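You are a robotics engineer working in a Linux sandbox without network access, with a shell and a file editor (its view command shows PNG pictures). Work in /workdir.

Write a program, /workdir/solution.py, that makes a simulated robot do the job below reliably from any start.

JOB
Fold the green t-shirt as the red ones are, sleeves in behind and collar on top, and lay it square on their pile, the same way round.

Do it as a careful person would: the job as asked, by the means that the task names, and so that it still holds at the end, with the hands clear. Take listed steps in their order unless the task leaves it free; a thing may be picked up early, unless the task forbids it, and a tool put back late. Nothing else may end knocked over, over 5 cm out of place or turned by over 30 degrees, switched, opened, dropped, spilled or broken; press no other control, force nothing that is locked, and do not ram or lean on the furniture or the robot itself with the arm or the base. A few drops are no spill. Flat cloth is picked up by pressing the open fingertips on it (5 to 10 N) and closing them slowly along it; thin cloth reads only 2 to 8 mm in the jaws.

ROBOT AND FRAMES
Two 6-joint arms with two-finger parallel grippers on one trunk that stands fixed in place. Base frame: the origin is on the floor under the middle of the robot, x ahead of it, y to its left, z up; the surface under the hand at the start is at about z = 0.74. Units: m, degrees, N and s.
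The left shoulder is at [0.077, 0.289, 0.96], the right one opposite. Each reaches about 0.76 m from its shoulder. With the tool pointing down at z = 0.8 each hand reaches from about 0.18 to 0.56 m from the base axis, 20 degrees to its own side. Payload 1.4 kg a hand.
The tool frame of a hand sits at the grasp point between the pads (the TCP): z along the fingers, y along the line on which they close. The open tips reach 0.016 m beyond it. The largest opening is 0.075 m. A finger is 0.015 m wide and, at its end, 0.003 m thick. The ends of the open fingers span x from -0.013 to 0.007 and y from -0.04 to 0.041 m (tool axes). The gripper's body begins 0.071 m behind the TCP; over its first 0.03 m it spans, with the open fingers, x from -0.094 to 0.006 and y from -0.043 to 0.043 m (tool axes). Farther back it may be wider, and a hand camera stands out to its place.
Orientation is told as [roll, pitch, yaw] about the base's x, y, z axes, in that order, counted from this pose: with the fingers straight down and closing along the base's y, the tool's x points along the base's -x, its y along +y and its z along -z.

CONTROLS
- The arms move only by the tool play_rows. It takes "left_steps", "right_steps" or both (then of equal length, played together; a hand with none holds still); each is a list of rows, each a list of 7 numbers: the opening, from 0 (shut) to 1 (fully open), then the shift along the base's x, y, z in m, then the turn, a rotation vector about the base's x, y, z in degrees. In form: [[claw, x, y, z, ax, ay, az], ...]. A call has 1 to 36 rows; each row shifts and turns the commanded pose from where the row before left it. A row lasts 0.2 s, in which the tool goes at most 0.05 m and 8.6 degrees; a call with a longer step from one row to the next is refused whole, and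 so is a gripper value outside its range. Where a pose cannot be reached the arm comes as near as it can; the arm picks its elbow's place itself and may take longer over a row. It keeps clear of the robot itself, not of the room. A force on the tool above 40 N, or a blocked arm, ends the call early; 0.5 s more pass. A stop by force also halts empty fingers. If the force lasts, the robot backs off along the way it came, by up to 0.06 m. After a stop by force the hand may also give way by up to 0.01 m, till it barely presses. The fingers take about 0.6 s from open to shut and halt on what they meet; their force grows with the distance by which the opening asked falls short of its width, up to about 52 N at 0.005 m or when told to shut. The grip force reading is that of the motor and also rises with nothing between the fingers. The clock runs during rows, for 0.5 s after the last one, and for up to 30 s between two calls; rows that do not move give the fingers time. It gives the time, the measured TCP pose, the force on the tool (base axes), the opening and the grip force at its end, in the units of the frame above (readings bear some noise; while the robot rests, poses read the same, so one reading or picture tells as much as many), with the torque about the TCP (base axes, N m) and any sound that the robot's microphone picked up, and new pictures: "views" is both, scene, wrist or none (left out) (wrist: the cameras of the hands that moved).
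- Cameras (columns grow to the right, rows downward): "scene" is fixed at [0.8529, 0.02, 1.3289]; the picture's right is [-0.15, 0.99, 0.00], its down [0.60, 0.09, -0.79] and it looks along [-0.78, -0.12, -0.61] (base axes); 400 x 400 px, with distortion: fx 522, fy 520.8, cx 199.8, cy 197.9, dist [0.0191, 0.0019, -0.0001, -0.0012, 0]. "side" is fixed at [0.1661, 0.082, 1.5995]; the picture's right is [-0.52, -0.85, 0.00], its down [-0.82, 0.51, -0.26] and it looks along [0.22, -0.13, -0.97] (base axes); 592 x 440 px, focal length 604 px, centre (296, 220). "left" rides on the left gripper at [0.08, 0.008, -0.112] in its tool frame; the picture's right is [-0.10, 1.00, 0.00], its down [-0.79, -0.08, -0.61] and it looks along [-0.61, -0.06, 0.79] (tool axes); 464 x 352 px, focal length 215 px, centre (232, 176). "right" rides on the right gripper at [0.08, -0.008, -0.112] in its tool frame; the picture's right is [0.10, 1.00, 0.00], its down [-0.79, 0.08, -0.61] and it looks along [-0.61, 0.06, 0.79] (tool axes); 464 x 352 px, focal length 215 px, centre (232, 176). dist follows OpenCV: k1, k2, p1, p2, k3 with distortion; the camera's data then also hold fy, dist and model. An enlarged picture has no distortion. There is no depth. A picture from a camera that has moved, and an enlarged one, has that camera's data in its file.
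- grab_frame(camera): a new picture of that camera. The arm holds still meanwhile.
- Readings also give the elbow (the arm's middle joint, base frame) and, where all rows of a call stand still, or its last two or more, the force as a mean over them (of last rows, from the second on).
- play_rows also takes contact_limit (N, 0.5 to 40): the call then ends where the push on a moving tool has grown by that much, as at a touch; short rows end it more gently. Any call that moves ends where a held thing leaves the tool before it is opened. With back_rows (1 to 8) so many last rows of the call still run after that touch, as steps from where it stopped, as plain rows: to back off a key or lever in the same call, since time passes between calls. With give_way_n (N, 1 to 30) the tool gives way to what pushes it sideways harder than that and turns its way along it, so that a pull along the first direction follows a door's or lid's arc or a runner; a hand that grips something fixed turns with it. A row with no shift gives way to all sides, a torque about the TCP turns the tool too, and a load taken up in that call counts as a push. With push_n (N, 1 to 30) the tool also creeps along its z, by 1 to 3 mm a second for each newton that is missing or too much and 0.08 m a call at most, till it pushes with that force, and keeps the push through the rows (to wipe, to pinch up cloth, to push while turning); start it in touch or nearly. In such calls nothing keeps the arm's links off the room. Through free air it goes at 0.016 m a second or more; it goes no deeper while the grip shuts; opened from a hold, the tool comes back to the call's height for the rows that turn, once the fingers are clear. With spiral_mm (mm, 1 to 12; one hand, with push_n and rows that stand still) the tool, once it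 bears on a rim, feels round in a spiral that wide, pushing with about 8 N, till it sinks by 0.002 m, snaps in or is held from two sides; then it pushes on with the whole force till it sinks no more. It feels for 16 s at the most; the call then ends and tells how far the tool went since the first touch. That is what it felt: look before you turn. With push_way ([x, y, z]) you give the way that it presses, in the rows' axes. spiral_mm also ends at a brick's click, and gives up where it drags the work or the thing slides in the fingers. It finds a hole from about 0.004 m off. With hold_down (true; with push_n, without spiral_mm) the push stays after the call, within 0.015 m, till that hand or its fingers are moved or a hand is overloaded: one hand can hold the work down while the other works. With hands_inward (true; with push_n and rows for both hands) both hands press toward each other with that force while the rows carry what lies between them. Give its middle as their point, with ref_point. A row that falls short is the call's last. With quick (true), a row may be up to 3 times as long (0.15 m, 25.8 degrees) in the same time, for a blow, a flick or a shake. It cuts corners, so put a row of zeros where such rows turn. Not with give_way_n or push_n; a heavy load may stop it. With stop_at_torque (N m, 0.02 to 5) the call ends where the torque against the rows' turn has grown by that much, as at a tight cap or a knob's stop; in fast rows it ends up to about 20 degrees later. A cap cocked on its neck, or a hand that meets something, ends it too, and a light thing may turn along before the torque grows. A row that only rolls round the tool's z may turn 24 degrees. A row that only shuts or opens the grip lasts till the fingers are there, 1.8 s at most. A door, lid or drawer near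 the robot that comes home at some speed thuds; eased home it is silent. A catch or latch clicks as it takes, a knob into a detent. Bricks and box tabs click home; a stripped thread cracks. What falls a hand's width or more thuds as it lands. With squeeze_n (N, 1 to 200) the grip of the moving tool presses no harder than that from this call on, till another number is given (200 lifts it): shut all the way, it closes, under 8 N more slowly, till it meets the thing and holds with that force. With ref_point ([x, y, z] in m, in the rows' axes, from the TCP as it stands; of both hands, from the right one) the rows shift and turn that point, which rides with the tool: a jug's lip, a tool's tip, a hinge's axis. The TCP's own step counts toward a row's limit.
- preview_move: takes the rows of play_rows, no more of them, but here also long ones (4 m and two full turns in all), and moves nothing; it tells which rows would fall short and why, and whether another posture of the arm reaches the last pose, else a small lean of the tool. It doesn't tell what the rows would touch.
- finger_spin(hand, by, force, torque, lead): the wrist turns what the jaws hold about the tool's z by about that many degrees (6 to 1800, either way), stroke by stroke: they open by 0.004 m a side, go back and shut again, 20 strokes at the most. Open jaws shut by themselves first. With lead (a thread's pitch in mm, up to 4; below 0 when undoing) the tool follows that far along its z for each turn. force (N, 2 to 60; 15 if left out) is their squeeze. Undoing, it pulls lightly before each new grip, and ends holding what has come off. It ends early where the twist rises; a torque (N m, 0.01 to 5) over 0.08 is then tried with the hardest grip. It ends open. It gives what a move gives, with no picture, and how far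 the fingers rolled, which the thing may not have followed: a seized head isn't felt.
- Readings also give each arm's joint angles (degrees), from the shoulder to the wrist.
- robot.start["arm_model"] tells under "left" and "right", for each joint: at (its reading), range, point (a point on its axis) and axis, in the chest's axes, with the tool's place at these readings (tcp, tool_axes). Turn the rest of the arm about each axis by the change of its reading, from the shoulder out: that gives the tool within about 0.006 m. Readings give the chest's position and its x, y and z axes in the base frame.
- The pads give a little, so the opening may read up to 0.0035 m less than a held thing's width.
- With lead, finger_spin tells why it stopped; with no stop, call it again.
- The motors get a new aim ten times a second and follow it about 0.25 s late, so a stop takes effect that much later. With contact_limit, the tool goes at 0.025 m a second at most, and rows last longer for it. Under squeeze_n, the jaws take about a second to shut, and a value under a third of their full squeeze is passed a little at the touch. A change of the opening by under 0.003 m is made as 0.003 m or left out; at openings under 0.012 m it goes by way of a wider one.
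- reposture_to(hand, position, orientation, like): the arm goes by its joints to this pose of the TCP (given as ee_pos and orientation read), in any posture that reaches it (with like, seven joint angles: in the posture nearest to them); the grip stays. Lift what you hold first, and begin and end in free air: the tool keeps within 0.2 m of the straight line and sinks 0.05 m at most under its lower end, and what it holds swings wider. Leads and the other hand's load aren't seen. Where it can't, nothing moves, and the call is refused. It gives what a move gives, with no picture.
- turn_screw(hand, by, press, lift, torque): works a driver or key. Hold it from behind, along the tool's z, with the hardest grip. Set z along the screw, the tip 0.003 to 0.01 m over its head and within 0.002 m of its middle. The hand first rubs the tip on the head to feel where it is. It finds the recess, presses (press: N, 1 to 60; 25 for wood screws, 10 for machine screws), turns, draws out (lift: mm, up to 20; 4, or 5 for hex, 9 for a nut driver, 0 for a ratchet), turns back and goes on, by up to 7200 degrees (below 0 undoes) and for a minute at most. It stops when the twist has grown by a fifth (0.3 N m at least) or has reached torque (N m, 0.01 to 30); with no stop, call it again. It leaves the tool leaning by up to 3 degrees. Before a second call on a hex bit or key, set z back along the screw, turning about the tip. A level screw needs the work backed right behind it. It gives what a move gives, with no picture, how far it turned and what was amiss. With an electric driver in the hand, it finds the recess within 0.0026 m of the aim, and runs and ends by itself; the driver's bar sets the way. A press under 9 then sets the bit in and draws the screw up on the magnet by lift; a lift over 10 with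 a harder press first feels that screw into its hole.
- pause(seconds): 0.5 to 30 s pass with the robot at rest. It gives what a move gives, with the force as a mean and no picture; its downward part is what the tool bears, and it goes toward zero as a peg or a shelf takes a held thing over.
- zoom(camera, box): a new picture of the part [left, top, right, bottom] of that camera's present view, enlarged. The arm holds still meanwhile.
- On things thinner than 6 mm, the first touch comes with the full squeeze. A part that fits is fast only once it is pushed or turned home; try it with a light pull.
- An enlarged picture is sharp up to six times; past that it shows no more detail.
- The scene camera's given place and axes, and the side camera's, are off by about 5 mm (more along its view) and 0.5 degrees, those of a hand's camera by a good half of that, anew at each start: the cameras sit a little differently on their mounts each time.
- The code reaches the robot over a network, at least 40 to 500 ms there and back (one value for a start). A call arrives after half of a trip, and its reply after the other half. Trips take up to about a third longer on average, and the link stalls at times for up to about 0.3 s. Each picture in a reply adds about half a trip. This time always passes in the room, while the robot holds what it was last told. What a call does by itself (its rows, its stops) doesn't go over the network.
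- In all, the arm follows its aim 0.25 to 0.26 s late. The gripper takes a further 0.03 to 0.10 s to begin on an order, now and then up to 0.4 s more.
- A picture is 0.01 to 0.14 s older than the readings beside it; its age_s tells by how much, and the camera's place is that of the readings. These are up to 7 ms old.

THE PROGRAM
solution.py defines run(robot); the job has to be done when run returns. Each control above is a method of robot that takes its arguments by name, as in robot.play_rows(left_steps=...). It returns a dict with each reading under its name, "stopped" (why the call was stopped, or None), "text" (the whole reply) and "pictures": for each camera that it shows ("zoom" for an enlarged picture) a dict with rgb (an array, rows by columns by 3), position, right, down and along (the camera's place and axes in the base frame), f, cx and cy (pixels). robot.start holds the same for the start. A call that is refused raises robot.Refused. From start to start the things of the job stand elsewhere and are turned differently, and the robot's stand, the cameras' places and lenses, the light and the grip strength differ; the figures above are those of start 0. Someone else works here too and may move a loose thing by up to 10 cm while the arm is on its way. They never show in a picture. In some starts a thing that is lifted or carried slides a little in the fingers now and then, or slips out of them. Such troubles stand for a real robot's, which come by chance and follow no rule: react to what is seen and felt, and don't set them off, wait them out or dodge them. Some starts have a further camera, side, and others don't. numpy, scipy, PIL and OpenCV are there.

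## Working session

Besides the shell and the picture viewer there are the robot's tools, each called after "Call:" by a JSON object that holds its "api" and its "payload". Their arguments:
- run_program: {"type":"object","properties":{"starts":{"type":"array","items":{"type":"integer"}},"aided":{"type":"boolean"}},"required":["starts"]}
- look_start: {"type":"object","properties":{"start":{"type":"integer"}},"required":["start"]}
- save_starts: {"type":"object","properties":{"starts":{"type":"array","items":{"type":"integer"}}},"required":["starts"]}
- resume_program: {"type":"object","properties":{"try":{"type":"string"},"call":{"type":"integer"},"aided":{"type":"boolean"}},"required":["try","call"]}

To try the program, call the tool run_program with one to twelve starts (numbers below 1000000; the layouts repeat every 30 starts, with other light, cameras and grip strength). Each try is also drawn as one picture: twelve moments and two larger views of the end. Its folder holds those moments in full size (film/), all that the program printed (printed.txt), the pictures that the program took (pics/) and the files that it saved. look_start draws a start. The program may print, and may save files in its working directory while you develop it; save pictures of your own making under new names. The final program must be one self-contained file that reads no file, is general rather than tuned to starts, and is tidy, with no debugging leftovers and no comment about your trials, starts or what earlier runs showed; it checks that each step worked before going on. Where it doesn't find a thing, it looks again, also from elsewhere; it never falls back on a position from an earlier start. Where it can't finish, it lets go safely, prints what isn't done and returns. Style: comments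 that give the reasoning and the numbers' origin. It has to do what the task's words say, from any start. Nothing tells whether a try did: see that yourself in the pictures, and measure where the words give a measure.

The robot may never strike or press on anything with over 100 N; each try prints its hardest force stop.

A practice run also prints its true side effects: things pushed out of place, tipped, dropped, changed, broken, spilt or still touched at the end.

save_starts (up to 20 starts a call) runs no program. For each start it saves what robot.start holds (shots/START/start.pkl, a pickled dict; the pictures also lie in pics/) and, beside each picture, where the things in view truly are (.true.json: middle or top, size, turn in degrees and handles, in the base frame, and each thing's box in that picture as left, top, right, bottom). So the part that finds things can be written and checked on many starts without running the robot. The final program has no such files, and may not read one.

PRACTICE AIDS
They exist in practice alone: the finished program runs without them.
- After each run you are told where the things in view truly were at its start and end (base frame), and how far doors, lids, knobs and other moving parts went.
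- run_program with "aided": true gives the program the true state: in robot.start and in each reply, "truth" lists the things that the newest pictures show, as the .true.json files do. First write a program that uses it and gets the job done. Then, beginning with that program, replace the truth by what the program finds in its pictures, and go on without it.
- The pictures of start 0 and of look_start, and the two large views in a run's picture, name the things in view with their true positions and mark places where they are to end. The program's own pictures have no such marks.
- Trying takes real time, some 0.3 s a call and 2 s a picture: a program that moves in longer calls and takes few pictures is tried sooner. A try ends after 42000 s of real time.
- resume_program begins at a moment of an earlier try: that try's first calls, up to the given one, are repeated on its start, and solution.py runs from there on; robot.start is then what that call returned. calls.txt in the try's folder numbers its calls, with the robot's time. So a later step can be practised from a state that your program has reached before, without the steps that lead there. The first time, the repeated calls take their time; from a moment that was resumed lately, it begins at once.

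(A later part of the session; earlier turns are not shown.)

```bash
cd /workdir && ls && ls src old tools && wc -l src/*.py && cat tools/mk.sh tools/ml.sh
```

```text
data
exp
old
pics
runs
shots
solution.py
src
start0
tools
v
old:
calib.py
kin.py
src_010
src_012
src_015
src_017
src_018
src_019
src_020
src_021
src_023
src_024
src_024b
src_026
src_026b
xlib.py

src:
a_arm.py
b_cal.py
c_rig.py
d_see.py
d_shirt.py
e_work.py
f_job.py

tools:
ba0.py
ba1.py
ba2.py
dev.py
ed.py
ends.py
first.py
fitbody.py
fitbody2.py
geo.py
last.py
lens.py
lib.py
mk.sh
ml.sh
mock.py
off.py
pinches.py
rows.py
seq.py
shear.py
sheet.py
summ.py
tcal.py
tcal2.py
tkin.py
tlie.py
tops.py
vis.py
why.py
   165 src/a_arm.py
   246 src/b_cal.py
   236 src/c_rig.py
   172 src/d_see.py
    97 src/d_shirt.py
   304 src/e_work.py
   724 src/f_job.py
  1944 total
#!/bin/bash
# usage: mk.sh exp/file.py   (dev build: src/*.py + harness + experiment)
cd /workdir; (echo "import os;os.environ['OPENBLAS_NUM_THREADS']='1'"; cat src/*.py tools/dev.py "$@") > solution.py; python3 -c "import ast;ast.parse(open('solution.py').read())"; date
#!/bin/bash
# usage: ml.sh layouts... : run the mock and print the essentials
cd /workdir
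printf '%s\n' "$@" | xargs -P2 -I{} sh -c 'python3 tools/mock.py {} > /tmp/mock{}.out 2>&1'
for l in "$@"; do echo "=== $l"; tail -4 /tmp/mock$l.out|cut -c1-200; grep -aE "^   # (${PAT:-site|after_|lane|no plan|TROUBLE|MISS|tow |across|nudge|END})|Error|File" /tmp/mock$l/log.txt | sed 's/np.float64//g;s/array//g' | cut -c5-150 | awk '/^ after|^ site/{printf "\n"} {printf "%s |", $0}' | head -${H:-16} | cut -c1-${W:-330}; echo; done
```

```bash
cd /workdir && cat src/f_job.py | head -520
```

```text
# ---------------------------------------------------------------- the job

NEAREST = 0.27      # closer to the robot than this, a hand at the table would meet its platform
INSET = 0.021       # a corner is pinched this far inside its tip, where it is wider than the jaws
EDGE_OPENING = 0.55     # 41 mm: one finger lands beside the edge and pushes all its layers into the jaws
FOLD_LINE = 0.088   # the side folds lie this far from the middle
STRIP_WIDTH = 0.189 # between the two side folds, with the cloth that their rounded edges take up
SLEEVE_ROOT = np.array([0.362, 0.155])      # just inside the shoulder's edge, in line with the side seam
FOLDED = np.array([0.229, 0.189])           # a folded red shirt, from its fold to its collar's tips and across
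SIGNS = ((1, "+"), (-1, "-"))
FOLDED_AFTER = ("half", "across", "pile", "nudge")      # the steps after which the shirt is folded up
UNFOLDED = "isn't folded and on the pile"
CHEST = np.array([-0.042, -0.012])          # where its print shows, from its middle
SEAT = np.array([0.004, -0.003])            # where its middle shows on the pile, whose Box lacks the collars' fine tips
HITCH = np.array([0.012, 0.02])             # the folded shirt is drawn this far inside a corner of its fold
# Arcs for folding: the way gone and the height, as shares of the whole way. A side comes
# down early and is drawn flat; the collar's end stays up, or it would drag the rest along.
FLAP_ARC = [(0.07, 0.2), (0.2, 0.34), (0.38, 0.4), (0.58, 0.32), (0.76, 0.16), (0.9, 0.04), (1, 0)]
HALF_ARC = [((1 - math.cos(a)) / 2, 0.225 * math.sin(a)) for a in np.radians([30, 60, 90, 120, 150, 180])]


class Lay:
    """A way to lay the shirt down, as measured in top views: u runs from the held edge along the cloth, v to the left.
    The cloth hangs `drop` from hands that are `span` apart, the right one `lead` ahead, and comes to lie
    within `cloth`. `needs` is what the next steps must get at: one of the hands, at one of the places,
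    so far from its shoulder. `firm` says how bad it is if cloth hangs over the table's edge."""

    def __init__(self, drop, span, cloth, needs, lead=0, firm=0.3):
        self.drop, self.span, self.cloth, self.needs, self.lead, self.firm = drop, span, cloth, needs, lead, firm

    def site(self, table, pile):
        """The best place and turn for this lay, and how far its needs fall short there. Each bound costs the square
        of what it is passed by; where all can be kept, the lay is straight ahead and close to the robot."""
        x, y, yaw = (g.ravel() for g in np.meshgrid(np.arange(NEAREST, 0.4, 0.005), np.arange(-0.35, 0.35, 0.01), np.arange(-50, 51, 2)))
        along = np.c_[np.cos(np.radians(yaw)), np.sin(np.radians(yaw))]
        centre = np.c_[x + self.span / 2 * np.abs(along[:, 1]), y]

        def place(u, v):
            return centre + u * along + v * turned(along, 90)

        def over(length):
            return length.clip(0)**2

        def stretch(hand, point, most):
            return over(norm(point - SHOULDER[hand][:2]) - most) + over(NEAREST - point[:, 0])

        cloth = np.array([place(*p) for p in self.cloth])
        to_pile = -pile.depth(cloth).max(0)
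        # The left hand has to keep 17 cm beside the right arm when both pinch next.
        left, right = (place(*places[0]) - SHOULDER["right"][:2] for _, places, _ in self.needs[:2])
        faults = over(0.17 - (left * turned(unit(right), 90)).sum(1)) + over(0.03 - to_pile) + self.firm / 10 * over(-table.depth(cloth).min(0))
        faults += sum(np.min([stretch(hand, place(*p), most) for hand in hands for p in places], 0) for hands, places, most in self.needs)
        run = sum(stretch(hand, place(self.drop, side * self.span / 2), 0.75) for hand, side in SIDE.items())
        k = (faults + 0.1 * run + 0.02 * over(0.105 - to_pile) + 1e-5 * (x + 3 * y**2 + (yaw / 30)**2)).argmin()
        return Box(centre[k], float(yaw[k]), (0, 0)), math.sqrt(faults[k])


# A hand pinches up to 0.66 m from its shoulder and lets go up to 0.75 m from it; 4 cm are kept to spare. Where
# the fingers must close one way, the place given is that of the wrist, 12 cm behind the tilted tips.
LAYS = {"spread": Lay(0.33, 0.48, [(-0.025, 0.26), (-0.025, -0.26), (0.29, 0.1), (0.25, -0.26)],
                      [(["left"], [(0.27, 0.08)], 0.62), (["right"], [(0.23, -0.18)], 0.62)]),
        "hem": Lay(0.42, 0.27, [(-0.03, 0.15), (-0.03, -0.15), (0.335, 0.236), (0.335, -0.236), (0.43, 0)],
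                   [(["left"], [(-0.01, -0.14)], 0.62), (["right"], [(0.305, -0.21)], 0.62)]),
        "side": Lay(0.42, 0.33, [(0, 0.26), (0.3, 0.26), (0, -0.2), (0.17, -0.26), (0.44, -0.16)],
                    [(["left"], [(0.155, 0.195)], 0.5), (["right"], [(0.3, -0.15)], 0.62)], lead=0.06),
        "over": Lay(0.33, 0.35, [(-0.025, 0.21), (0.1, 0.26), (-0.025, -0.21), (0.1, -0.26), (0.33, -0.14)],
                    [(HANDS, [(0.195, 0.185)], 0.62), (HANDS, [(0.315, -0.105)], 0.62),
                     (["left"], [(0.01, -0.09), (0.16, -0.09)], 0.55), (["right"], [(0.01, -0.32), (0.16, -0.32)], 0.55),
                     (["left"], [(0.01, 0.11)], 0.71), (["right"], [(0.01, 0.11)], 0.71)], firm=10)}


class Lane(Box):
    """The hands' way for a Lay whose held edge is to end at `centre`, with the cloth toward `yaw` from it."""

    def __init__(self, centre, yaw, lay):
        super().__init__(centre, yaw, (0, 0))
        self.lay, self.runs = lay, dict.fromkeys(HANDS, lay.drop + 0.06)

    def line(self, gone, width):
        """The point midway between the hands, and how far their line is turned because one has a shorter run."""
        left, right = (min(self.runs[hand], (self.lay.drop + 0.06) * (1 - gone)) for hand in HANDS)
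        return self.world([(left + right) / 2, 0]), math.degrees(math.atan2(right - left, width))

    def stations(self, points, span):
        """From the points up to the top, and from there down, for hands `span` apart."""
        start, across = (points["left"] + points["right"]) / 2, points["left"] - points["right"]
        lead, high = self.lay.lead, self.lay.drop + 0.035
        width = math.sqrt(max(span**2 - lead**2, 0.01))
        square = wrap(self.yaw + 90 - heading(across))
        peak, fan = self.line(0, width)
        up, down = {}, {}
        for hand, side in SIDE.items():
            def station(centre, fan, z, share, width, slope):
                (along, rise), turn = way(slope), (square + fan) * share
                ahead = -side * lead / 2 * share * at(-along * way(self.yaw), rise)
                return at(centre + side * width / 2 * way(heading(across) + turn), TABLE + z) + ahead, turn, UPRIGHT
            up[hand] = [(at(points[hand], TABLE + 0.06), 0, UPRIGHT),
                        station(start + 0.25 * (peak - start), fan, 0.17, 0.4, min(norm(across), width), 90),
                        station(start + 0.65 * (peak - start), fan, 0.1 + 0.55 * high, 0.85, width - 0.03, 90),
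                        station(peak, fan, high, 1, width + 0.015, 90)]
            down[hand] = [station(*self.line(gone, width), 0.009 + (high - 0.009) * left, 1, width + more, slope)
                          for gone, left, more, slope in ((0.05, 0.88, 0.012, 90), (0.25, 0.66, 0.012, 75), (0.5, 0.42, 0.012, 55),
                                                          (0.75, 0.2, 0.008, 35), (0.9, 0.06, 0.003, 15), (1, 0, -0.002, 0))]
        return up, down

    def shorten(self, rig, points, span):
        """Takes as much off each hand's run as its arm is too short for, with a centimetre to spare."""
        while min(self.runs.values()) > 0.2:
            short = {hand for wide in (span, span + 0.06) for hand, up in self.stations(points, wide)[0].items()
                     if rig.reach(hand, up[-1][0] + at(0.01 * way(self.yaw), 0), self.yaw) is None}
            if not short:
                break
            self.runs = {hand: min(run - 0.01 * (hand in short), self.runs[OTHER[hand]] + 0.11) for hand, run in self.runs.items()}


class Flap:
    """A Grip on an edge that is to be folded over to `end`. On the way the hand turns by `turn`
    and its tips swing back by `lean`; with `stroke` it draws the cloth flat as it leaves."""

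    def __init__(self, grip, end, turn=0, lean=0, stroke=False):
        self.grip, self.end, self.turn, self.lean, self.stroke = grip, end, turn, lean, stroke


def mirrored(edge, xy, along, slack, height):
    """Where a point beyond the far fold belongs once that is made; `edge` is the near fold. It is
    drawn taut `along` the fold, and left short by `slack` so as not to drag the shirt."""
    u, v = edge.local(xy)
    return at(edge.world([u + along, 2 * STRIP_WIDTH - v + slack]), TABLE + height)


def axle_for(hitch):
    """Cloth drawn by one point follows as a trailer does: there is a point beyond its
    middle that only ever moves toward the hitch. For a flat load their distances from
    the middle multiply to the square of the load's mean radius, here 78 mm."""
    middle = np.array([0.012, 0])      # the sleeves lie toward the collar
    return middle - unit(hitch - middle) * 0.078**2 / norm(hitch - middle)


def trailed(box, hitch, pull):
    """Where a Box comes to lie when its hitch is drawn straight on by `pull`."""
    rod = hitch - axle_for(hitch)
    off = math.radians(wrap(box.yaw + heading(rod) - heading(pull)))
    yaw = box.yaw + math.degrees(2 * math.atan(math.tan(off / 2) * math.exp(-norm(pull) / norm(rod))) - off)
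    return Box(box.world(hitch) + pull - turned(hitch, yaw), yaw, box.size)


class Job(Bench):
    def __init__(self, robot):
        super().__init__(robot)
        self.history = []       # the steps done so far
        self.undone = UNFOLDED  # what is still wrong with the shirt, or None

    def lay_out(self):
        """Chooses the ground for each lay."""
        self.look_round()
        self.sites = {}
        for name, lay in LAYS.items():
            self.sites[name], short = lay.site(self.table, self.pile)
            trace("site", name, self.sites[name].centre, self.sites[name].yaw, round(short, 3))
            if short > 0.06:
                raise Trouble("too little of the table is within both arms' reach")
        self.touch_table(HANDS)
        self.bare_pile = self.pile      # as it was last seen without the green shirt
        self.history.append("start")

    def corner_grip(self, tip, yaw=None, stray=90, opening=OPENING):
        """A grip just inside a corner. After a miss the jaws go wider and close another way."""
        inward, _ = self.top.inward(tip)
        yaw = (heading(inward) if yaw is None else yaw) + (0, 45, -45, 90)[self.misses % 4]
        xy = tip + (INSET + 0.003 * min(self.misses, 2)) * inward
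        return Grip(xy, yaw, stray, self.ground(xy), min(0.65, opening + 0.1 * self.misses))

    def ground(self, xy):
        return PILE_TOP if self.pile.depth(xy) > -0.02 else TABLE

    def lay(self, spots, points, span, lane):
        """Lifts the held cloth, draws it taut and lays it toward the robot, so that the table drags it flat."""
        rig = self.rig
        up, down = lane.stations(points, span)
        self.carry(spots, up, 0.3)
        for _ in range(6):
            told, got = (norm(rig.tip("left", q["left"]) - rig.tip("right", q["right"]))
                         for q in (rig.aim, {hand: rig.posture(hand) for hand in HANDS}))
            trace("stretch", round(told, 3), round(got, 3), [float(rig.width(h)) for h in HANDS])
            span += 0.03
            wider = {hand: way[-1:] for hand, way in lane.stations(points, span)[0].items()}
            if told - got > 0.02 or not all(rig.holds(hand) and self.route(spots[hand], wider[hand])[0] is not None for hand in HANDS):
                break
            self.carry(spots, wider, 0.15)
        taut = lane.stations(points, got)[1]
        if all(q is not None for hand in HANDS for q in self.route(spots[hand], taut[hand])):
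            down = taut
        self.carry(spots, down, 0.24)
        self.let_go(spots, down, -0.012 * way(lane.yaw))

    def lanes(self, name, points, span):
        """The Lane at the site of a lay, and one a little farther out."""
        site = self.sites[name]
        for more in (0, 0.025):
            lane = Lane(site.world([more, 0]), site.yaw, LAYS[name])
            lane.shorten(self.rig, points, span)
            trace("lane", lane.centre, lane.yaw, {h: round(r, 2) for h, r in lane.runs.items()})
            yield lane

    def pinch_and_lay(self, name, grips, span):
        points = {hand: grip.xy for hand, grip in grips.items()}
        for lane in self.lanes(name, points, span):
            up, down = lane.stations(points, span)
            spots = self.plan(grips, {hand: up[hand] + down[hand] for hand in HANDS})
            if spots:
                self.pinch(spots)
                self.lay(spots, points, span, lane)
                return True
        trace("no plan", points)
        return False

    def tips(self, lie):
        """Places to hang the shirt from, best first. A sleeve is best of all."""
        top, last = self.top, self.last()
        reach = norm(top.rim - top.grid.xy[top.shirt].mean(0))
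        tips = top.rim[[k for k in np.argsort(-reach) if reach[k] >= np.roll(reach, 8 - k)[:17].max()]]
        if last in FOLDED_AFTER and top.printed.any():
            # By its fold, where the print is, the shirt would stay folded.
            tips = tips[np.argsort(-norm(tips - top.grid.xy[top.printed].mean(0)))]
        elif last != "start":
            # The near tips were held last and would give the same lay again; the far ones hung lowest.
            tips = tips[np.argsort(-self.site().local(tips)[:, 0])]
        # Of the sleeves, the one on the right as seen from the front leads to the shirt's lying face up.
        sleeves = [lie.sleeve_tip(side) for side, sign in (SIGNS[::-1] if lie.print_shows() > 0.001 else SIGNS)
                   if lie.merit > 0.5 and lie.shows("sleeve" + sign, "shoulder" + sign) > 0.5]
        if last == "strip":
            sleeves = [top.rim.mean(0) + 0.1 * way(self.site().yaw - 90)]     # they lie on top, halfway to the collar
        tips = [tip for tip in sleeves if tip is not None] + list(tips)
        # Every second time that this hasn't led on to folding, the next tip has its turn.
        vain = list(itertools.takewhile("over".__ne__, reversed(self.history))).count("spread")
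        return np.roll(tips, -(vain // 2 % 3 + self.misses // 2), axis=0)

    def trail(self, tips):
        """Hangs the shirt from a tip and trails it out on the table, toward the right. Gives the trail's direction, and
        the right hand's Spot, as that keeps hold of the tip; the left hand serves where only it gets there, and lets go."""
        rig, site = self.rig, self.sites["spread"]
        high, *ends = site.world([[0.25, 0.11], *([u, -0.27] for u in (0.03, 0.06, 0.09, 0.12))])
        ways = {"right": (ends[0], (0.42, 0.3, 0.21, 0.15, 0.1)),
                "left": (next((p for p in ends if self.table.depth(p) > 0.04), ends[-1]), (0.42, 0.3, 0.19, 0.09, 0.012))}
< truncated lines 247-302 >
...ie.shows("side" + sign) < 0.2:
                continue
            # With the collar to the right, side 1 is the far one; brought near, it turns the shirt over.
            face_up = (lie.print_shows() > 0.001) != (side > 0)
            if upper.shows("sleeve" + sign) + upper.shows("shoulder" + sign, "neck" + sign) > 0.45 and 0.21 < norm(hem - tip) < 0.42:
                bad = max(self.top.inward(hem)[1], self.top.inward(tip)[1]) - face_up
                found.append((bad, hem, self.corner_grip(tip), 0.325))
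                if fit.share > 0.6:
                    root = Grip(fit.world(place), fit.yaw + 90 + 28 * side, 45, opening=EDGE_OPENING)
                    found.append((bad + 0.3 * (-1)**self.repeats("side"), hem, root, 0.335))
        for bad, hem, grip, span in sorted(found, key=lambda option: option[0]):
            trace("side", round(bad, 2), hem, grip.xy, span)
            grips = {"left": self.corner_grip(hem, heading(grip.xy - hem), opening=EDGE_OPENING), "right": grip}
            if self.pinch_and_lay("side", grips, span):
                return True
        return False

    def lay_by_hem(self, lie):
        corners = [lie.hem_corner(side) for side in (1, -1)]
        if any(p is None for p in corners) or lie.shows("hem+", "hem-") + lie.shows("side+", "side-") < 0.7:
            return False
        # With side 1 in the left hand, the shirt comes down with the same face up.
        pairs = (corners, corners[::-1]) if lie.print_shows() > 0.001 else (corners[::-1], corners)
        along = heading(corners[0] - corners[1])
        return any(self.pinch_and_lay("hem", {hand: self.corner_grip(corner, along, opening=EDGE_OPENING) for hand, corner in zip(HANDS, pair)}, 0.27)
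                   for pair in pairs if pair[0][1] > pair[1][1] - 0.1)

    def turn_over(self, lie):
        """Turns the face-up shirt over by one of its fold lines, so that the side beyond falls on its back."""
        places = {"left": np.array([0.016, FOLD_LINE + 0.022]), "right": np.array([0.382, FOLD_LINE + 0.005])}
        if abs(wrap(lie.yaw + 90 - self.sites["side"].yaw)) > 35 or lie.print_shows() < 0.001:
            return False
        fits = {hand: lie.near(place) for hand, place in places.items()}
        points = {hand: fits[hand].world(place) for hand, place in places.items()}
        span = norm(points["left"] - points["right"])
        trace("turn_over?", round(lie.print_shows(), 4), [round(float(f.share), 2) for f in fits.values()], round(span, 3), points)
        if min(fit.share for fit in fits.values()) < 0.78 or span < 0.27:
            return False
        # The hem is open. One finger goes down beside it, so that front and back are both pushed into
        # the jaws, where they read 3 mm or more; the front alone reads 2 mm.
        grips = {"left": Grip(points["left"], fits["left"].yaw + 90, 15, opening=EDGE_OPENING, least=0.0026 if self.misses < 2 else 0.001),
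                 "right": Grip(points["right"], fits["right"].yaw, 90)}
        return self.pinch_and_lay("over", grips, 0.345)

    def fold(self, flaps, arc):
        """Carries Flaps (hand -> Flap) over an arc and lets them go. The arc is given as
        pairs of the way gone and the height, both as shares of the whole way."""
        grips = {hand: flap.grip for hand, flap in flaps.items()}
        chords = {hand: flap.end[:2] - flap.grip.xy for hand, flap in flaps.items()}
        travel = unit(sum(chords.values()))

        def arcs(starts):
            return {hand: [(at(starts[hand].xy + chords[hand] * gone, TABLE + (flap.end[2] - TABLE) * min(1, 0.4 + 2 * gone) + norm(chords[hand]) * high),
                            flap.turn * min(1, gone * 1.2), flap.grip.tilt * way(flap.grip.yaw) - travel * flap.lean * max(0, gone * 1.5 - 0.5))
                           for gone, high in arc]
                    for hand, flap in flaps.items()}
        spots = self.plan(grips, arcs(grips))
        if not spots:
            trace("no plan", {h: g.xy for h, g in grips.items()})
            return False
        self.pinch(spots)
        stations = arcs(spots)
        if any(q is None for hand, spot in spots.items() for q in self.route(spot, stations[hand])):
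            stations = arcs(grips)
        self.carry(spots, stations, 0.14)
        trace("folded", {h: (self.rig.tip(h), flaps[h].end, float(self.rig.width(h))) for h in spots})
        snap(self.rig, "fold", ("scene", "side") + tuple(spots))
        self.let_go(spots, stations, 0.03 * travel, [hand for hand, flap in flaps.items() if flap.stroke])
        return True

    def near_fold(self, lie):
        """The line of the first fold, as a Box with its origin at the hem; None if it isn't there or isn't straight."""
        rim = lie.local(self.top.rim)
        near = rim[(turned(self.top.normals, -lie.yaw)[:, 1] < -0.9) & (rim[:, 0] > 0.04) & (rim[:, 0] < 0.37) & (rim[:, 1] < 0)]
        if len(near) < 40 or abs(wrap(lie.yaw + 90 - self.site().yaw)) > 30:
            return None
        slope, offset = np.polyfit(*near.T, 1)
        rough = np.std(near[:, 1] - offset - slope * near[:, 0])
        trace("near fold", round(offset, 3), round(offset + 0.4 * slope, 3), "rough", round(rough, 4))
        if rough > 0.005 or max(abs(offset + FOLD_LINE), abs(offset + 0.4 * slope + FOLD_LINE)) > 0.03:
            return None
        return Box(lie.world([0, offset]), lie.yaw + math.degrees(math.atan(slope)), (0, 0))

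    def hem_flap(self, edge, corner):
        """The far hem corner, taken by its side seam."""
        grip = Grip(corner.world([0.02, -0.016 - 0.003 * min(self.misses, 2)]), corner.yaw, 45, opening=EDGE_OPENING)
        return Flap(grip, mirrored(edge, grip.xy, -0.004, 0.005, 0.015), lean=40)

    def fold_far_side(self, lie):
        """Folds the far side and its sleeve onto the back, square to the near fold. Each is held by an edge, and
        the hand turns as that edge has to: the sleeve would otherwise go on pointing away, and end doubled back.
        Where only one arm reaches that far, it takes the sleeve and leaves the hem corner for the next step."""
        edge, tip = self.near_fold(lie), lie.sleeve_tip(1)
        if edge is None or tip is None:
            return False
        hem = self.hem_flap(edge, Box(lie.near(HEM_CORNER).world(HEM_CORNER), lie.yaw, (0, 0)))
        sleeve, flaps = Box(tip, lie.near(SLEEVE_TIP).yaw, (0, 0)), []
        cuff, shoulder = unit(CUFF - SLEEVE_TIP), unit(SHOULDER_SEAM - SLEEVE_TIP)
        for along, inward in ((cuff, shoulder), (shoulder, cuff)):
            xy, yaw = sleeve.world(0.018 * along + (0.013 + 0.003 * min(self.misses, 2)) * inward), sleeve.yaw + heading(along)
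            flaps.append(Flap(Grip(xy, yaw, 30, opening=EDGE_OPENING, strict=0), mirrored(edge, xy, 0.004, 0.018, 0.025),
                              turn=2 * wrap(edge.yaw - yaw, 180), stroke=True))
        choices = [{"left": hem, "right": flap} for flap in flaps] + [{hand: flap} for flap in flaps for hand in HANDS]
        return any(self.fold(choice, FLAP_ARC) for choice in choices)

    def fold_hem_corner(self, strip):
        """Folds in the far hem corner, if that still stands out from the strip."""
        edge = self.near_fold(Box(strip.world([0, FOLD_LINE] - strip.size / 2), strip.yaw, (0, 0)))
        if edge is None:
            return False
        rim = edge.local(self.top.rim)
        corner = rim[(rim @ [-0.6, 1]).argmax()]
        trace("hem corner", corner)
        if corner[0] > 0.05 or corner[1] < STRIP_WIDTH + 0.02:
            return False
        flap = self.hem_flap(edge, Box(edge.world(corner), edge.yaw, (0, 0)))
        return any(self.fold({hand: flap}, FLAP_ARC) for hand in HANDS)

    def outline_box(self, yaw):
        """The rectangle that the folded shirt fills, turned about `yaw`; None if it has no four sides."""
        top = self.top
        off = wrap(np.degrees(np.arctan2(top.normals[:, 1], top.normals[:, 0])) - yaw, 90)
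        box = Box(top.rim.mean(0), yaw + off[(np.abs(off[:, None] - off) < 8).sum(1).argmax()], (0, 0))
        for _ in range(4):
            rim, out = box.local(top.rim), turned(top.normals, -box.yaw)
            sides = [rim[out @ way(90 * k) > 0.9] for k in range(4)]
            if min(map(len, sides)) < 8:
                return None
            ahead, left, behind, right = (np.median(side[:, k % 2]) for k, side in enumerate(sides))
            # The turn that fits all four sides best.
            along, beside = np.vstack([turned(side - side.mean(0), -90 * k - 90) for k, side in enumerate(sides)]).T
            box = Box(box.world([(ahead + behind) / 2, (left + right) / 2]), box.yaw + math.degrees(along @ beside / (along @ along)),
                      (ahead - behind, left - right))
        trace("box", box.centre, round(box.yaw, 1), box.size, "out", round(-box.depth(top.rim).min(), 3), "in", round(box.depth(top.rim).max(), 3), "creases", round(top.creases(box) * 1e4, 1))
        return box

    def fold_in_half(self, strip):
        """Folds the collar's end over to the hem by its two corners. They are only 15 cm
        apart, so each hand leans toward its own side and the two pass each other."""
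        rim = strip.local(self.top.rim)
        end = rim[np.abs(rim[:, 0] - strip.size[0] / 2 + 0.05) < 0.02, 1]
        apart = max(0.14, np.ptp(end) - 0.026 - 0.008 * min(self.misses, 2))
        corners = [np.array([rim[np.abs(rim[:, 1] - v + 0.004 * np.sign(v)) < 0.006, 0].max(initial=0) - 0.011, v])
                   for v in (end.min() + end.max()) / 2 + np.array([-apart, apart]) / 2]
        for pair, tilt in itertools.product((corners, corners[::-1]), (30, 36)):
            # The hands can't turn over with the cloth, which so runs on ahead of them in a bend that takes up 9 cm.
            # Towing will shift the upper half by some 6 mm to the far side.
            flaps = {hand: Flap(Grip(strip.world(corner), strip.yaw + 90 - 90 * SIDE[hand], 15, opening=0.45, tilt=tilt),
                                at(strip.world(corner * [-1, 1] + [0.093, -0.006]), TABLE + 0.045)) for hand, corner in zip(HANDS, pair)}
            if self.fold(flaps, HALF_ARC):
                return True
        return False

    def bundle(self):
        """The shirt folded in half, as a Box from the fold to the collar's tips, whose yaw points to the collar;
        None if it isn't. Where it has been lost on the way, the print tells that yaw: it lies toward the fold."""
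        top = self.top
        printed = top.grid.xy[top.printed]
        if len(printed) * top.grid.step**2 < 0.002:
            return None
        box = self.outline_box(self.pile.yaw if top.z > PILE_TOP else self.site().yaw + 90 if self.last() == "half" else
                               heading(top.grid.xy[top.shirt].mean(0) - printed.mean(0)))
        if box is None or not (0.16 < box.size[0] < 0.26 and 0.15 < box.size[1] < 0.23):
            return None
        tips = np.percentile(box.local(top.rim)[:, 0], 98) - box.size[0] / 2
        return Box(box.world([tips / 2, 0]), wrap(box.yaw), box.size + [tips, 0])

    def look_at_pile(self):
        """Finds the pile anew. Under the green shirt only a shift of it shows, as red beyond its edges.
        A small one is the upper shirt's alone, and then the green one belongs midway between the two."""
        views = self.views_of(area(Box(self.pile.centre, self.pile.yaw, self.pile.size + 0.08)), ["right"])
        grid = Grid(self.pile.centre, 0.28, 0.002)
        top = TopView(views, grid, PILE_FACE, 2.5)
        if (self.pile.depth(grid.xy[top.shirt]) > -0.02).mean() < 0.05 if top.area else True:
            self.pile = self.bare_pile = find_pile(views, grid, PILE_FACE) or self.pile
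        else:
            bare = self.bare_pile
            red = bare.local(grid.xy[cv2.morphologyEx((top.red & ~top.shirt).astype(np.uint8), cv2.MORPH_OPEN, disc(2)) > 0])
            if len(red) > 200:
                low, high = np.percentile(red, [1, 99], axis=0)
                shift = (high - bare.size / 2 - 0.004).clip(0) + (low + bare.size / 2 + 0.004).clip(None, 0)
                shift -= np.clip(shift / 2, -0.01, 0.01)
                if norm(shift) > norm(bare.local(self.pile.centre)):
                    self.pile = Box(bare.world(shift), bare.yaw, bare.size)
        trace("pile", vars(self.pile), views=views, outline=self.pile.corners(), z=PILE_FACE)
        self.rig.block = self.pile, PILE_TOP
        return views

    def tow_path(self, bundle, hitch, straight):
        """Places and turns of the hitch that bring the folded shirt square onto the pile, the
        last part `straight`; and a figure for how hard that way is on the cloth and the arm."""
        # Over a long way cloth gives in its plane, and swings into line as a trailer of half the length would.
        rod, line = 0.088, heading(hitch - axle_for(hitch))
        # The hand trails its aim and the cloth stretches, so that the aim lies a little beyond the pile's place and turn.
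        goal = Box(self.pile.world(SEAT - 0.01), self.pile.yaw - 0.5, FOLDED)
        axle, first, last = hitch - rod * way(line), way(bundle.yaw + line), way(goal.yaw + line)
        end = goal.world(axle)
        a, b, t = bundle.world(axle), end - straight * last, np.linspace(0, 1, 80)[:, None]
        curves = []
        for ahead, behind in itertools.product((0.03, 0.06, 0.1, 0.15, 0.2, 0.3, 0.4), repeat=2):
            p, q = a + ahead * first, b - behind * last
            track = (1 - t)**3 * a + 3 * t * (1 - t) * ((1 - t) * p + t * q) + t**3 * b
            facing = unit((1 - t)**2 * (p - a) + 2 * t * (1 - t) * (q - p) + t * t * (b - q))
            steer = math.degrees(math.atan(rod * (norm(np.diff(facing, axis=0)) / norm(np.diff(track, axis=0))).max()))
            places = np.vstack([track + rod * facing, end + rod * last])
            # A gentle curve is best, unless it leads more than 0.68 m from the shoulder, where the hand lies flat.
            curves.append((steer + 400 * max(0, norm(places - SHOULDER["right"][:2]).max() - 0.68), places, facing))
        effort, places, facing = min(curves, key=lambda curve: curve[0])
        turns = [wrap(heading(v) - heading(first)) for v in (*facing, last)]
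        gone = np.r_[0, np.cumsum(norm(np.diff(places, axis=0)))]
        stops = np.linspace(0, gone[-1], max(4, math.ceil(gone[-1] / 0.03)) + 1)
        return np.array([np.interp(stops, gone, x) for x in places.T]).T, np.interp(stops, gone, turns), effort - 130 * straight

    def hitch_grip(self, bundle, hitch):
        """A grip across the fold. With one finger beyond it, both halves come into the jaws; held by
        its top alone, the shirt would shear."""
        xy = bundle.world(hitch - 0.003 * min(self.misses, 2) * unit(hitch))
        return Grip(xy, bundle.yaw + 90, 15 + 15 * min(self.misses, 2), self.ground(xy) + 0.003, 0.6, strict=0.2)
```

```bash
cd /workdir && sed -n 244,305p src/f_job.py
```

```text
        high, *ends = site.world([[0.25, 0.11], *([u, -0.27] for u in (0.03, 0.06, 0.09, 0.12))])
        ways = {"right": (ends[0], (0.42, 0.3, 0.21, 0.15, 0.1)),
                "left": (next((p for p in ends if self.table.depth(p) > 0.04), ends[-1]), (0.42, 0.3, 0.19, 0.09, 0.012))}
        for hand, tip in [(hand, tip) for some in (tips[:1], tips[1:3], tips[3:]) for hand in ways for tip in some]:
            grip, (end, heights) = self.corner_grip(tip), ways[hand]
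            up = [at(grip.xy, grip.z + 0.08), at((grip.xy + high) / 2, TABLE + 0.3), at(high, TABLE + 0.53)]
            down = [at(high + (end - high) * gone, TABLE + z) for gone, z in zip((0.1, 0.25, 0.5, 0.75, 1), heights)]
            # High up the tips have to point outward. They swing out early, so that the elbow needn't straighten and brake.
            up, down = ([(p, 0, np.interp(p[2] - TABLE, [0.12, 0.3, 0.53], [0, 48, 92]) * unit((p - SHOULDER[hand])[:2])) for p in points] for points in (up, down))
            spots = self.plan({hand: grip}, {hand: up + down})
            if spots:
                break
        else:
            raise Trouble("the shirt lies out of reach")
        self.pinch(spots)
        self.carry(spots, {hand: up}, 0.27)
        self.carry(spots, {hand: down}, 0.27)
        if hand == "left":
            self.let_go(spots, {hand: down}, 0.012 * unit(end - high))
        return Box(end, heading(end - high), (0, 0)), {} if hand == "left" else spots

    def spread(self, tips):
        """Trails the shirt out by a tip, takes what hung lowest too and lays it down by both.
        Below a sleeve hangs the other sleeve or the opposite hem corner, and both lay the shirt open."""
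        trail, held = self.trail(tips)
        ground = Box(trail.world([-0.31, 0]), trail.yaw, (0.38, 0.26)) if held else Box(trail.world([-0.23, 0]), trail.yaw, (0.54, 0.26))
        for self.misses in range(3):
            top = self.look(area(ground), ["left"] if held else HANDS, tag="trail", whole=not held)
            if held and not self.rig.holds("right") or not len(top.rim):
                raise Trouble("the shirt has slipped out")
            rim = trail.local(top.rim)
            low = top.rim[(norm(rim) * (rim[:, 0] < 0)).argmax()]
            grips = {"left": self.corner_grip(low)} | ({} if held else {"right": self.corner_grip(top.rim[norm(top.rim - low).argmax()])})
            points = {"right": trail.centre} | {hand: grip.xy for hand, grip in grips.items()}
            span = min(0.42, norm(low - points["right"]))
            lane = next(self.lanes("spread", points, span))
            spots = self.plan(grips, {hand: lane.stations(points, span)[0][hand][:1] for hand in grips})
            if not spots:
                break
            try:
                self.pinch(spots)
            except Miss as miss:
                trace("MISS", miss)
                continue
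            self.lay(held | spots, points, span, lane)
            return True
        raise Trouble("the shirt's other end can't be taken")

    def lay_by_side(self, lie):
        """Lays the shirt across, with its collar to the right, by the hem corner and the sleeve of one side.
        The sleeve's tip may leave a pleat across the chest, and is far to reach; its root is the other choice."""
        found = []
        for side, sign in SIGNS:
            place = SLEEVE_ROOT * [1, side]
            fit = lie.near(place)
            # Where a lay has left a pleat across the chest, each end needs its own fit.
            upper = fit if self.last() in ("hem", "side") and fit.share > 0.52 else lie
            hem, tip = lie.hem_corner(side), upper.sleeve_tip(side)
            if hem is None or tip is None or lie.shows("side" + sign) < 0.2:
                continue
            # With the collar to the right, side 1 is the far one; brought near, it turns the shirt over.
            face_up = (lie.print_shows() > 0.001) != (side > 0)
```

```bash
cd /workdir && sed -n 520,724p src/f_job.py
```

```text
    def onto_pile(self, bundle):
        """Tows the folded shirt by a corner of its fold over the table and up onto the pile.
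        Hung from one hand it would fall into a tent, and the other hand doesn't reach that far."""
        hitch = HITCH - bundle.size / 2
        grip = self.hitch_grip(bundle, hitch)
        paths = [self.tow_path(bundle, hitch, straight) for straight in (0.2, 0.17, 0.14, 0.11, 0.08, 0.04)]
        for places, turns, effort in sorted(paths, key=lambda path: path[2]):
            trace("tow", [round(path[2]) for path in paths], round(effort), norm(places - SHOULDER["right"][:2]).max().round(2))
            to_go = np.r_[np.cumsum(norm(np.diff(places, axis=0))[::-1])[::-1], 0]
            # Drawn low over the pile's edge, the cloth would take the pile along; the last stretch flattens it again.
            # Far out the hand lies so flat that it has to go higher too, for its camera's sake.
            heights = np.maximum.reduce([np.interp(to_go, [0, 0.03, 0.12, 0.2, 0.3, 0.4], [0.014, 0.02, 0.06, 0.06, 0.03, -0.017]) + PILE_TOP,
                                         np.interp(-self.pile.depth(places), [0.02, 0.12], [PILE_TOP + 0.042, TABLE]) * (to_go > 0.15),
                                         np.interp(norm(places - SHOULDER["right"][:2]), [0.63, 0.72], [TABLE, TABLE + 0.07])])
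            heights[0] = grip.z + 0.012
            stations = {"right": [(at(xy, z), turn, UPRIGHT) for xy, z, turn in zip(places, heights, turns)]}
            spots = effort < 70 and self.plan({"right": grip}, stations)
            if spots:
                break
        else:
            trace("no plan", grip.xy)
            return False
        self.pinch(spots)
        self.carry(spots, stations, 0.12)
        snap(self.rig, "tow", ("side", "right"))
        self.let_go(spots, stations, 0.015 * way(self.pile.yaw + heading(hitch)))
        return True

    def hand_across(self, bundle):
        """Tows the folded shirt with the left hand to where the right one can take it, 0.6 m from its shoulder."""
        hitch = HITCH - bundle.size / 2
        grip, line = self.hitch_grip(bundle, hitch), bundle.yaw + heading(hitch - axle_for(hitch))
        pulls = [SHOULDER["right"][:2] + 0.6 * way(yaw) - grip.xy for yaw in range(0, 70, 5)]
        pulls = [pull for pull in pulls if abs(wrap(heading(pull) - line)) < 45 and self.pile.depth(grip.xy + pull) < -0.06]
        for pull in sorted(pulls, key=lambda pull: self.tow_path(trailed(bundle, hitch, pull), hitch, 0.08)[2]):
            turn = wrap(trailed(bundle, hitch, pull).yaw - bundle.yaw)
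            stations = {"left": [(at(grip.xy + gone * pull, TABLE + z), gone * turn, UPRIGHT) for gone, z in ((0, 0.015), (0.2, 0.025), (0.8, 0.025), (1, 0.014))]}
            spots = self.plan({"left": grip}, stations)
            if spots:
                trace("across", pull, round(turn))
                self.pinch(spots)
                self.carry(spots, stations, 0.12)
                self.let_go(spots, stations, 0.015 * unit(pull))
                return True
        return False

    def askew(self, bundle):
        """How far each corner of the folded shirt is from the pile's corner, along and across."""
        return np.abs(self.pile.local(bundle.corners()) - Box(SEAT, 0, FOLDED).corners())

    def nudge(self, bundle):
        """Draws a corner a little way, if that sets the shirt squarer on the pile. Cloth can't be pushed, so the pull
        has to lead away from its middle. At the open end the layers may part, so that is the second choice."""
        def misfit(box):
            return (self.askew(box)**4).mean()**0.25

        options = []
        for end, side in itertools.product((-1, 1), repeat=2):
            hitch = (bundle.size / 2 - HITCH) * [end, side]
            pulls = [pull for pull in area(Box((0, 0), 0, (0.09, 0.09)), 0.0041) if pull @ way(bundle.yaw + heading(hitch)) > 0.2 * norm(pull)]
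            costs = [misfit(trailed(bundle, hitch, pull)) + 0.02 * norm(pull) + 0.002 * (end > 0) for pull in pulls]
            options.append((min(costs), hitch, pulls[np.argmin(costs)]))
        for cost, hitch, pull in sorted(options, key=lambda option: option[0]):
            if cost > misfit(bundle) - 0.002 or self.pile.depth(bundle.world(hitch)) < -0.005:
                continue
            grip, after = self.hitch_grip(bundle, hitch), trailed(bundle, hitch, pull)
            # The cloth stretches by some 5 mm before it slides.
            high = max(0.016, norm(pull) * 0.8)
            stations = {"right": [(at(grip.xy + gone * (pull + 0.005 * unit(pull)), PILE_TOP + z), gone * wrap(after.yaw - bundle.yaw), UPRIGHT)
                                  for gone, z in ((0, 0.008), (0.2, high), (0.7, high), (1, 0.013))]}
            spots = self.plan({"right": grip}, stations)
            if spots:
                trace("nudge", hitch, pull, "expect", self.pile.local(after.centre), round(wrap(after.yaw - self.pile.yaw), 1))
                self.pinch(spots)
                self.carry(spots, stations, 0.06)
                self.let_go(spots, stations, 0.01 * unit(pull))
                return True
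        return False

    def fault(self, bundle):
        """What keeps the shirt on the pile from being neat, or None. The task allows 25 mm
        in size and place and 15 mm of sticking out; some of that is kept for errors of sight."""
        top = self.top
        chest = bundle.local(top.grid.xy[top.printed]).mean(0)
        creases = top.creases(Box(bundle.world([-0.03, 0]), bundle.yaw, bundle.size - [0.06, 0]))     # short of the collar's own edge
        trace("lies", self.pile.local(bundle.centre), round(wrap(bundle.yaw - self.pile.yaw), 1), bundle.size, "askew", self.askew(bundle).max().round(3),
              "out", -bundle.depth(top.rim).min().round(3), "fill", (top.area / bundle.size.prod()).round(2), "chest", chest, "creases", round(creases * 1e4, 1))
        checks = {"isn't of the pile's size": (np.abs(bundle.size - FOLDED) > 0.023).any(),
                  "isn't square on the pile": self.askew(bundle).max() > 0.023,
                  "sticks out": bundle.depth(top.rim).min() < -0.014 or top.area < 0.88 * bundle.size.prod(),
                  "has its collar out of place": (np.abs(chest - CHEST) > [0.035, 0.025]).any(),
                  "isn't smooth": creases > 0.0003}
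        return next((text for text, found in checks.items() if found), None)

    def last(self):
        return self.history[-1]

    def site(self):
        """Where the last lay was made."""
        return self.sites[next((name for name in reversed(self.history) if name in LAYS), "spread")]

    def repeats(self, name):
        """How often in a row that step has been the last."""
        return len(list(itertools.takewhile(name.__eq__, reversed(self.history))))

    def attempt(self, name, step, *things):
        """Tries a step. It is noted unless it has left the shirt as it was: if it doesn't apply or misses the cloth."""
        done = True
        try:
            done = step(*things)
        except Miss:
            done = False
            self.misses += 1
            raise
        finally:
            if done:
                self.history.append(name)
                self.misses = 0
        return done

    def survey(self):
        """Looks at the shirt where the last step has left it, and at the height of its edges there."""
        last = self.last()
        if last in ("pile", "nudge"):
            views = self.look_at_pile()
            self.top = top = TopView(views, self.grid, PILE_TOP + 0.013)
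            trace("after_" + last, views=views, outline=top.outline, z=top.z, lines=[self.pile.corners()[[0, 1, 2, 3, 0]]])
            if top.area > 0.02 and self.pile.depth(top.rim.mean(0)) > 0 and len(top.unseen()) < 5:
                return top
        site = self.site()
        middle, size, z = {"start": (site.local(self.top.outline.mean(0)), (0.3, 0.3), 0.003),
                           "over": ((0.16, 0), (0.42, 0.5), 0.003),
                           "strip": ((0.1, 0), (0.3, 0.5), 0.007),
                           "half": ((0.1, 0.1), (0.3, 0.32), 0.015),
                           "across": ((0.14, -0.05), (0.34, 0.36), 0.015),
                           "pile": ((0.2, 0), (0.5, 0.52), 0.015)}.get(last, ((0.2, 0), (0.5, 0.52), 0.003))
        return self.look(area(Box(site.world(middle), site.yaw, size)), z=TABLE + z, tag="after_" + last)

    def advance(self, patient):
        """Looks at the shirt and does the next step; returns whether the job is over.
        As long as it is `patient`, it begins again with a shirt that hasn't come out neat."""
        if not self.history:
            self.lay_out()
        last, before, top = self.last(), self.pile, self.survey()
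        if not len(top.rim):
            raise Trouble("the shirt is nowhere to be seen")
        keen = self.misses < 4
        bundle = self.bundle() if last in FOLDED_AFTER else None
        if bundle and top.z > PILE_TOP:
            self.undone = self.fault(bundle)
            trace("fault", self.undone)
            amiss = self.askew(bundle).max() > 0.018
            # A pile that has come along with the shirt would only go on doing so.
            steady = last == "pile" or norm(self.pile.centre - before.centre) < 0.012
            if amiss and keen and steady and self.repeats("nudge") < 3 and self.attempt("nudge", self.nudge, bundle):
                return False
            if not (self.undone and patient):
                return True
        elif bundle and keen:
            self.look_at_pile()
            if self.attempt("pile", self.onto_pile, bundle) or self.repeats("across") < 2 and self.attempt("across", self.hand_across, bundle):
                return False
        self.undone = UNFOLDED
        strip = self.outline_box(self.site().yaw - 90) if last == "strip" and keen else None
        if strip and self.repeats("strip") < 3 and self.attempt("strip", self.fold_hem_corner, strip):
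            return False
        if strip and strip.size[0] > 0.395 and 0.16 < strip.size[1] < 0.212 and self.attempt("half", self.fold_in_half, strip):
            return False
        lie = find_lies(top)[0]
        trace("lie", round(lie.merit, 2), round(lie.yaw), round(top.area, 3))
        steps = [("strip", self.fold_far_side)] * (last in ("over", "strip"))
        steps += [("over", self.turn_over)]
        # A step that has been repeated without laying the shirt out gives way to the next.
        steps += [("side", self.lay_by_side)] * (self.repeats("side") < 3 + int(lie.merit > 0.8))
        steps += [("hem", self.lay_by_hem)] * (self.repeats("hem") < 2)
        if not (keen and lie.merit > 0.35 and top.area > 0.05 and any(self.attempt(name, step, lie) for name, step in steps)):
            self.attempt("spread", self.spread, self.tips(lie))
        return False


def run(robot):
    """Folding takes eight steps if all goes well. Up to the 30th a poor result is
    begun again, which leaves 15 to bring the last attempt onto the pile."""
    job, troubles = Job(robot), []
    for step in range(45):
        if overdue(job): break  # DEV
        try:
            if job.advance(patient=step < 30):
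                break
            troubles = []
        except Miss as miss:
            trace("MISS", miss)
            troubles = [miss]
            if job.misses == 9:
                break
        except (Trouble, robot.Refused) as trouble:
            trace("TROUBLE", trouble)
            troubles.append(trouble)
            job.stand_back()
            if len(troubles) == 4:
                break
    trace("END", job.undone)
    if job.undone:
        print(f"Not done: the green shirt {job.undone}.", *(f"In the end, {trouble}." for trouble in troubles[-1:]))
```

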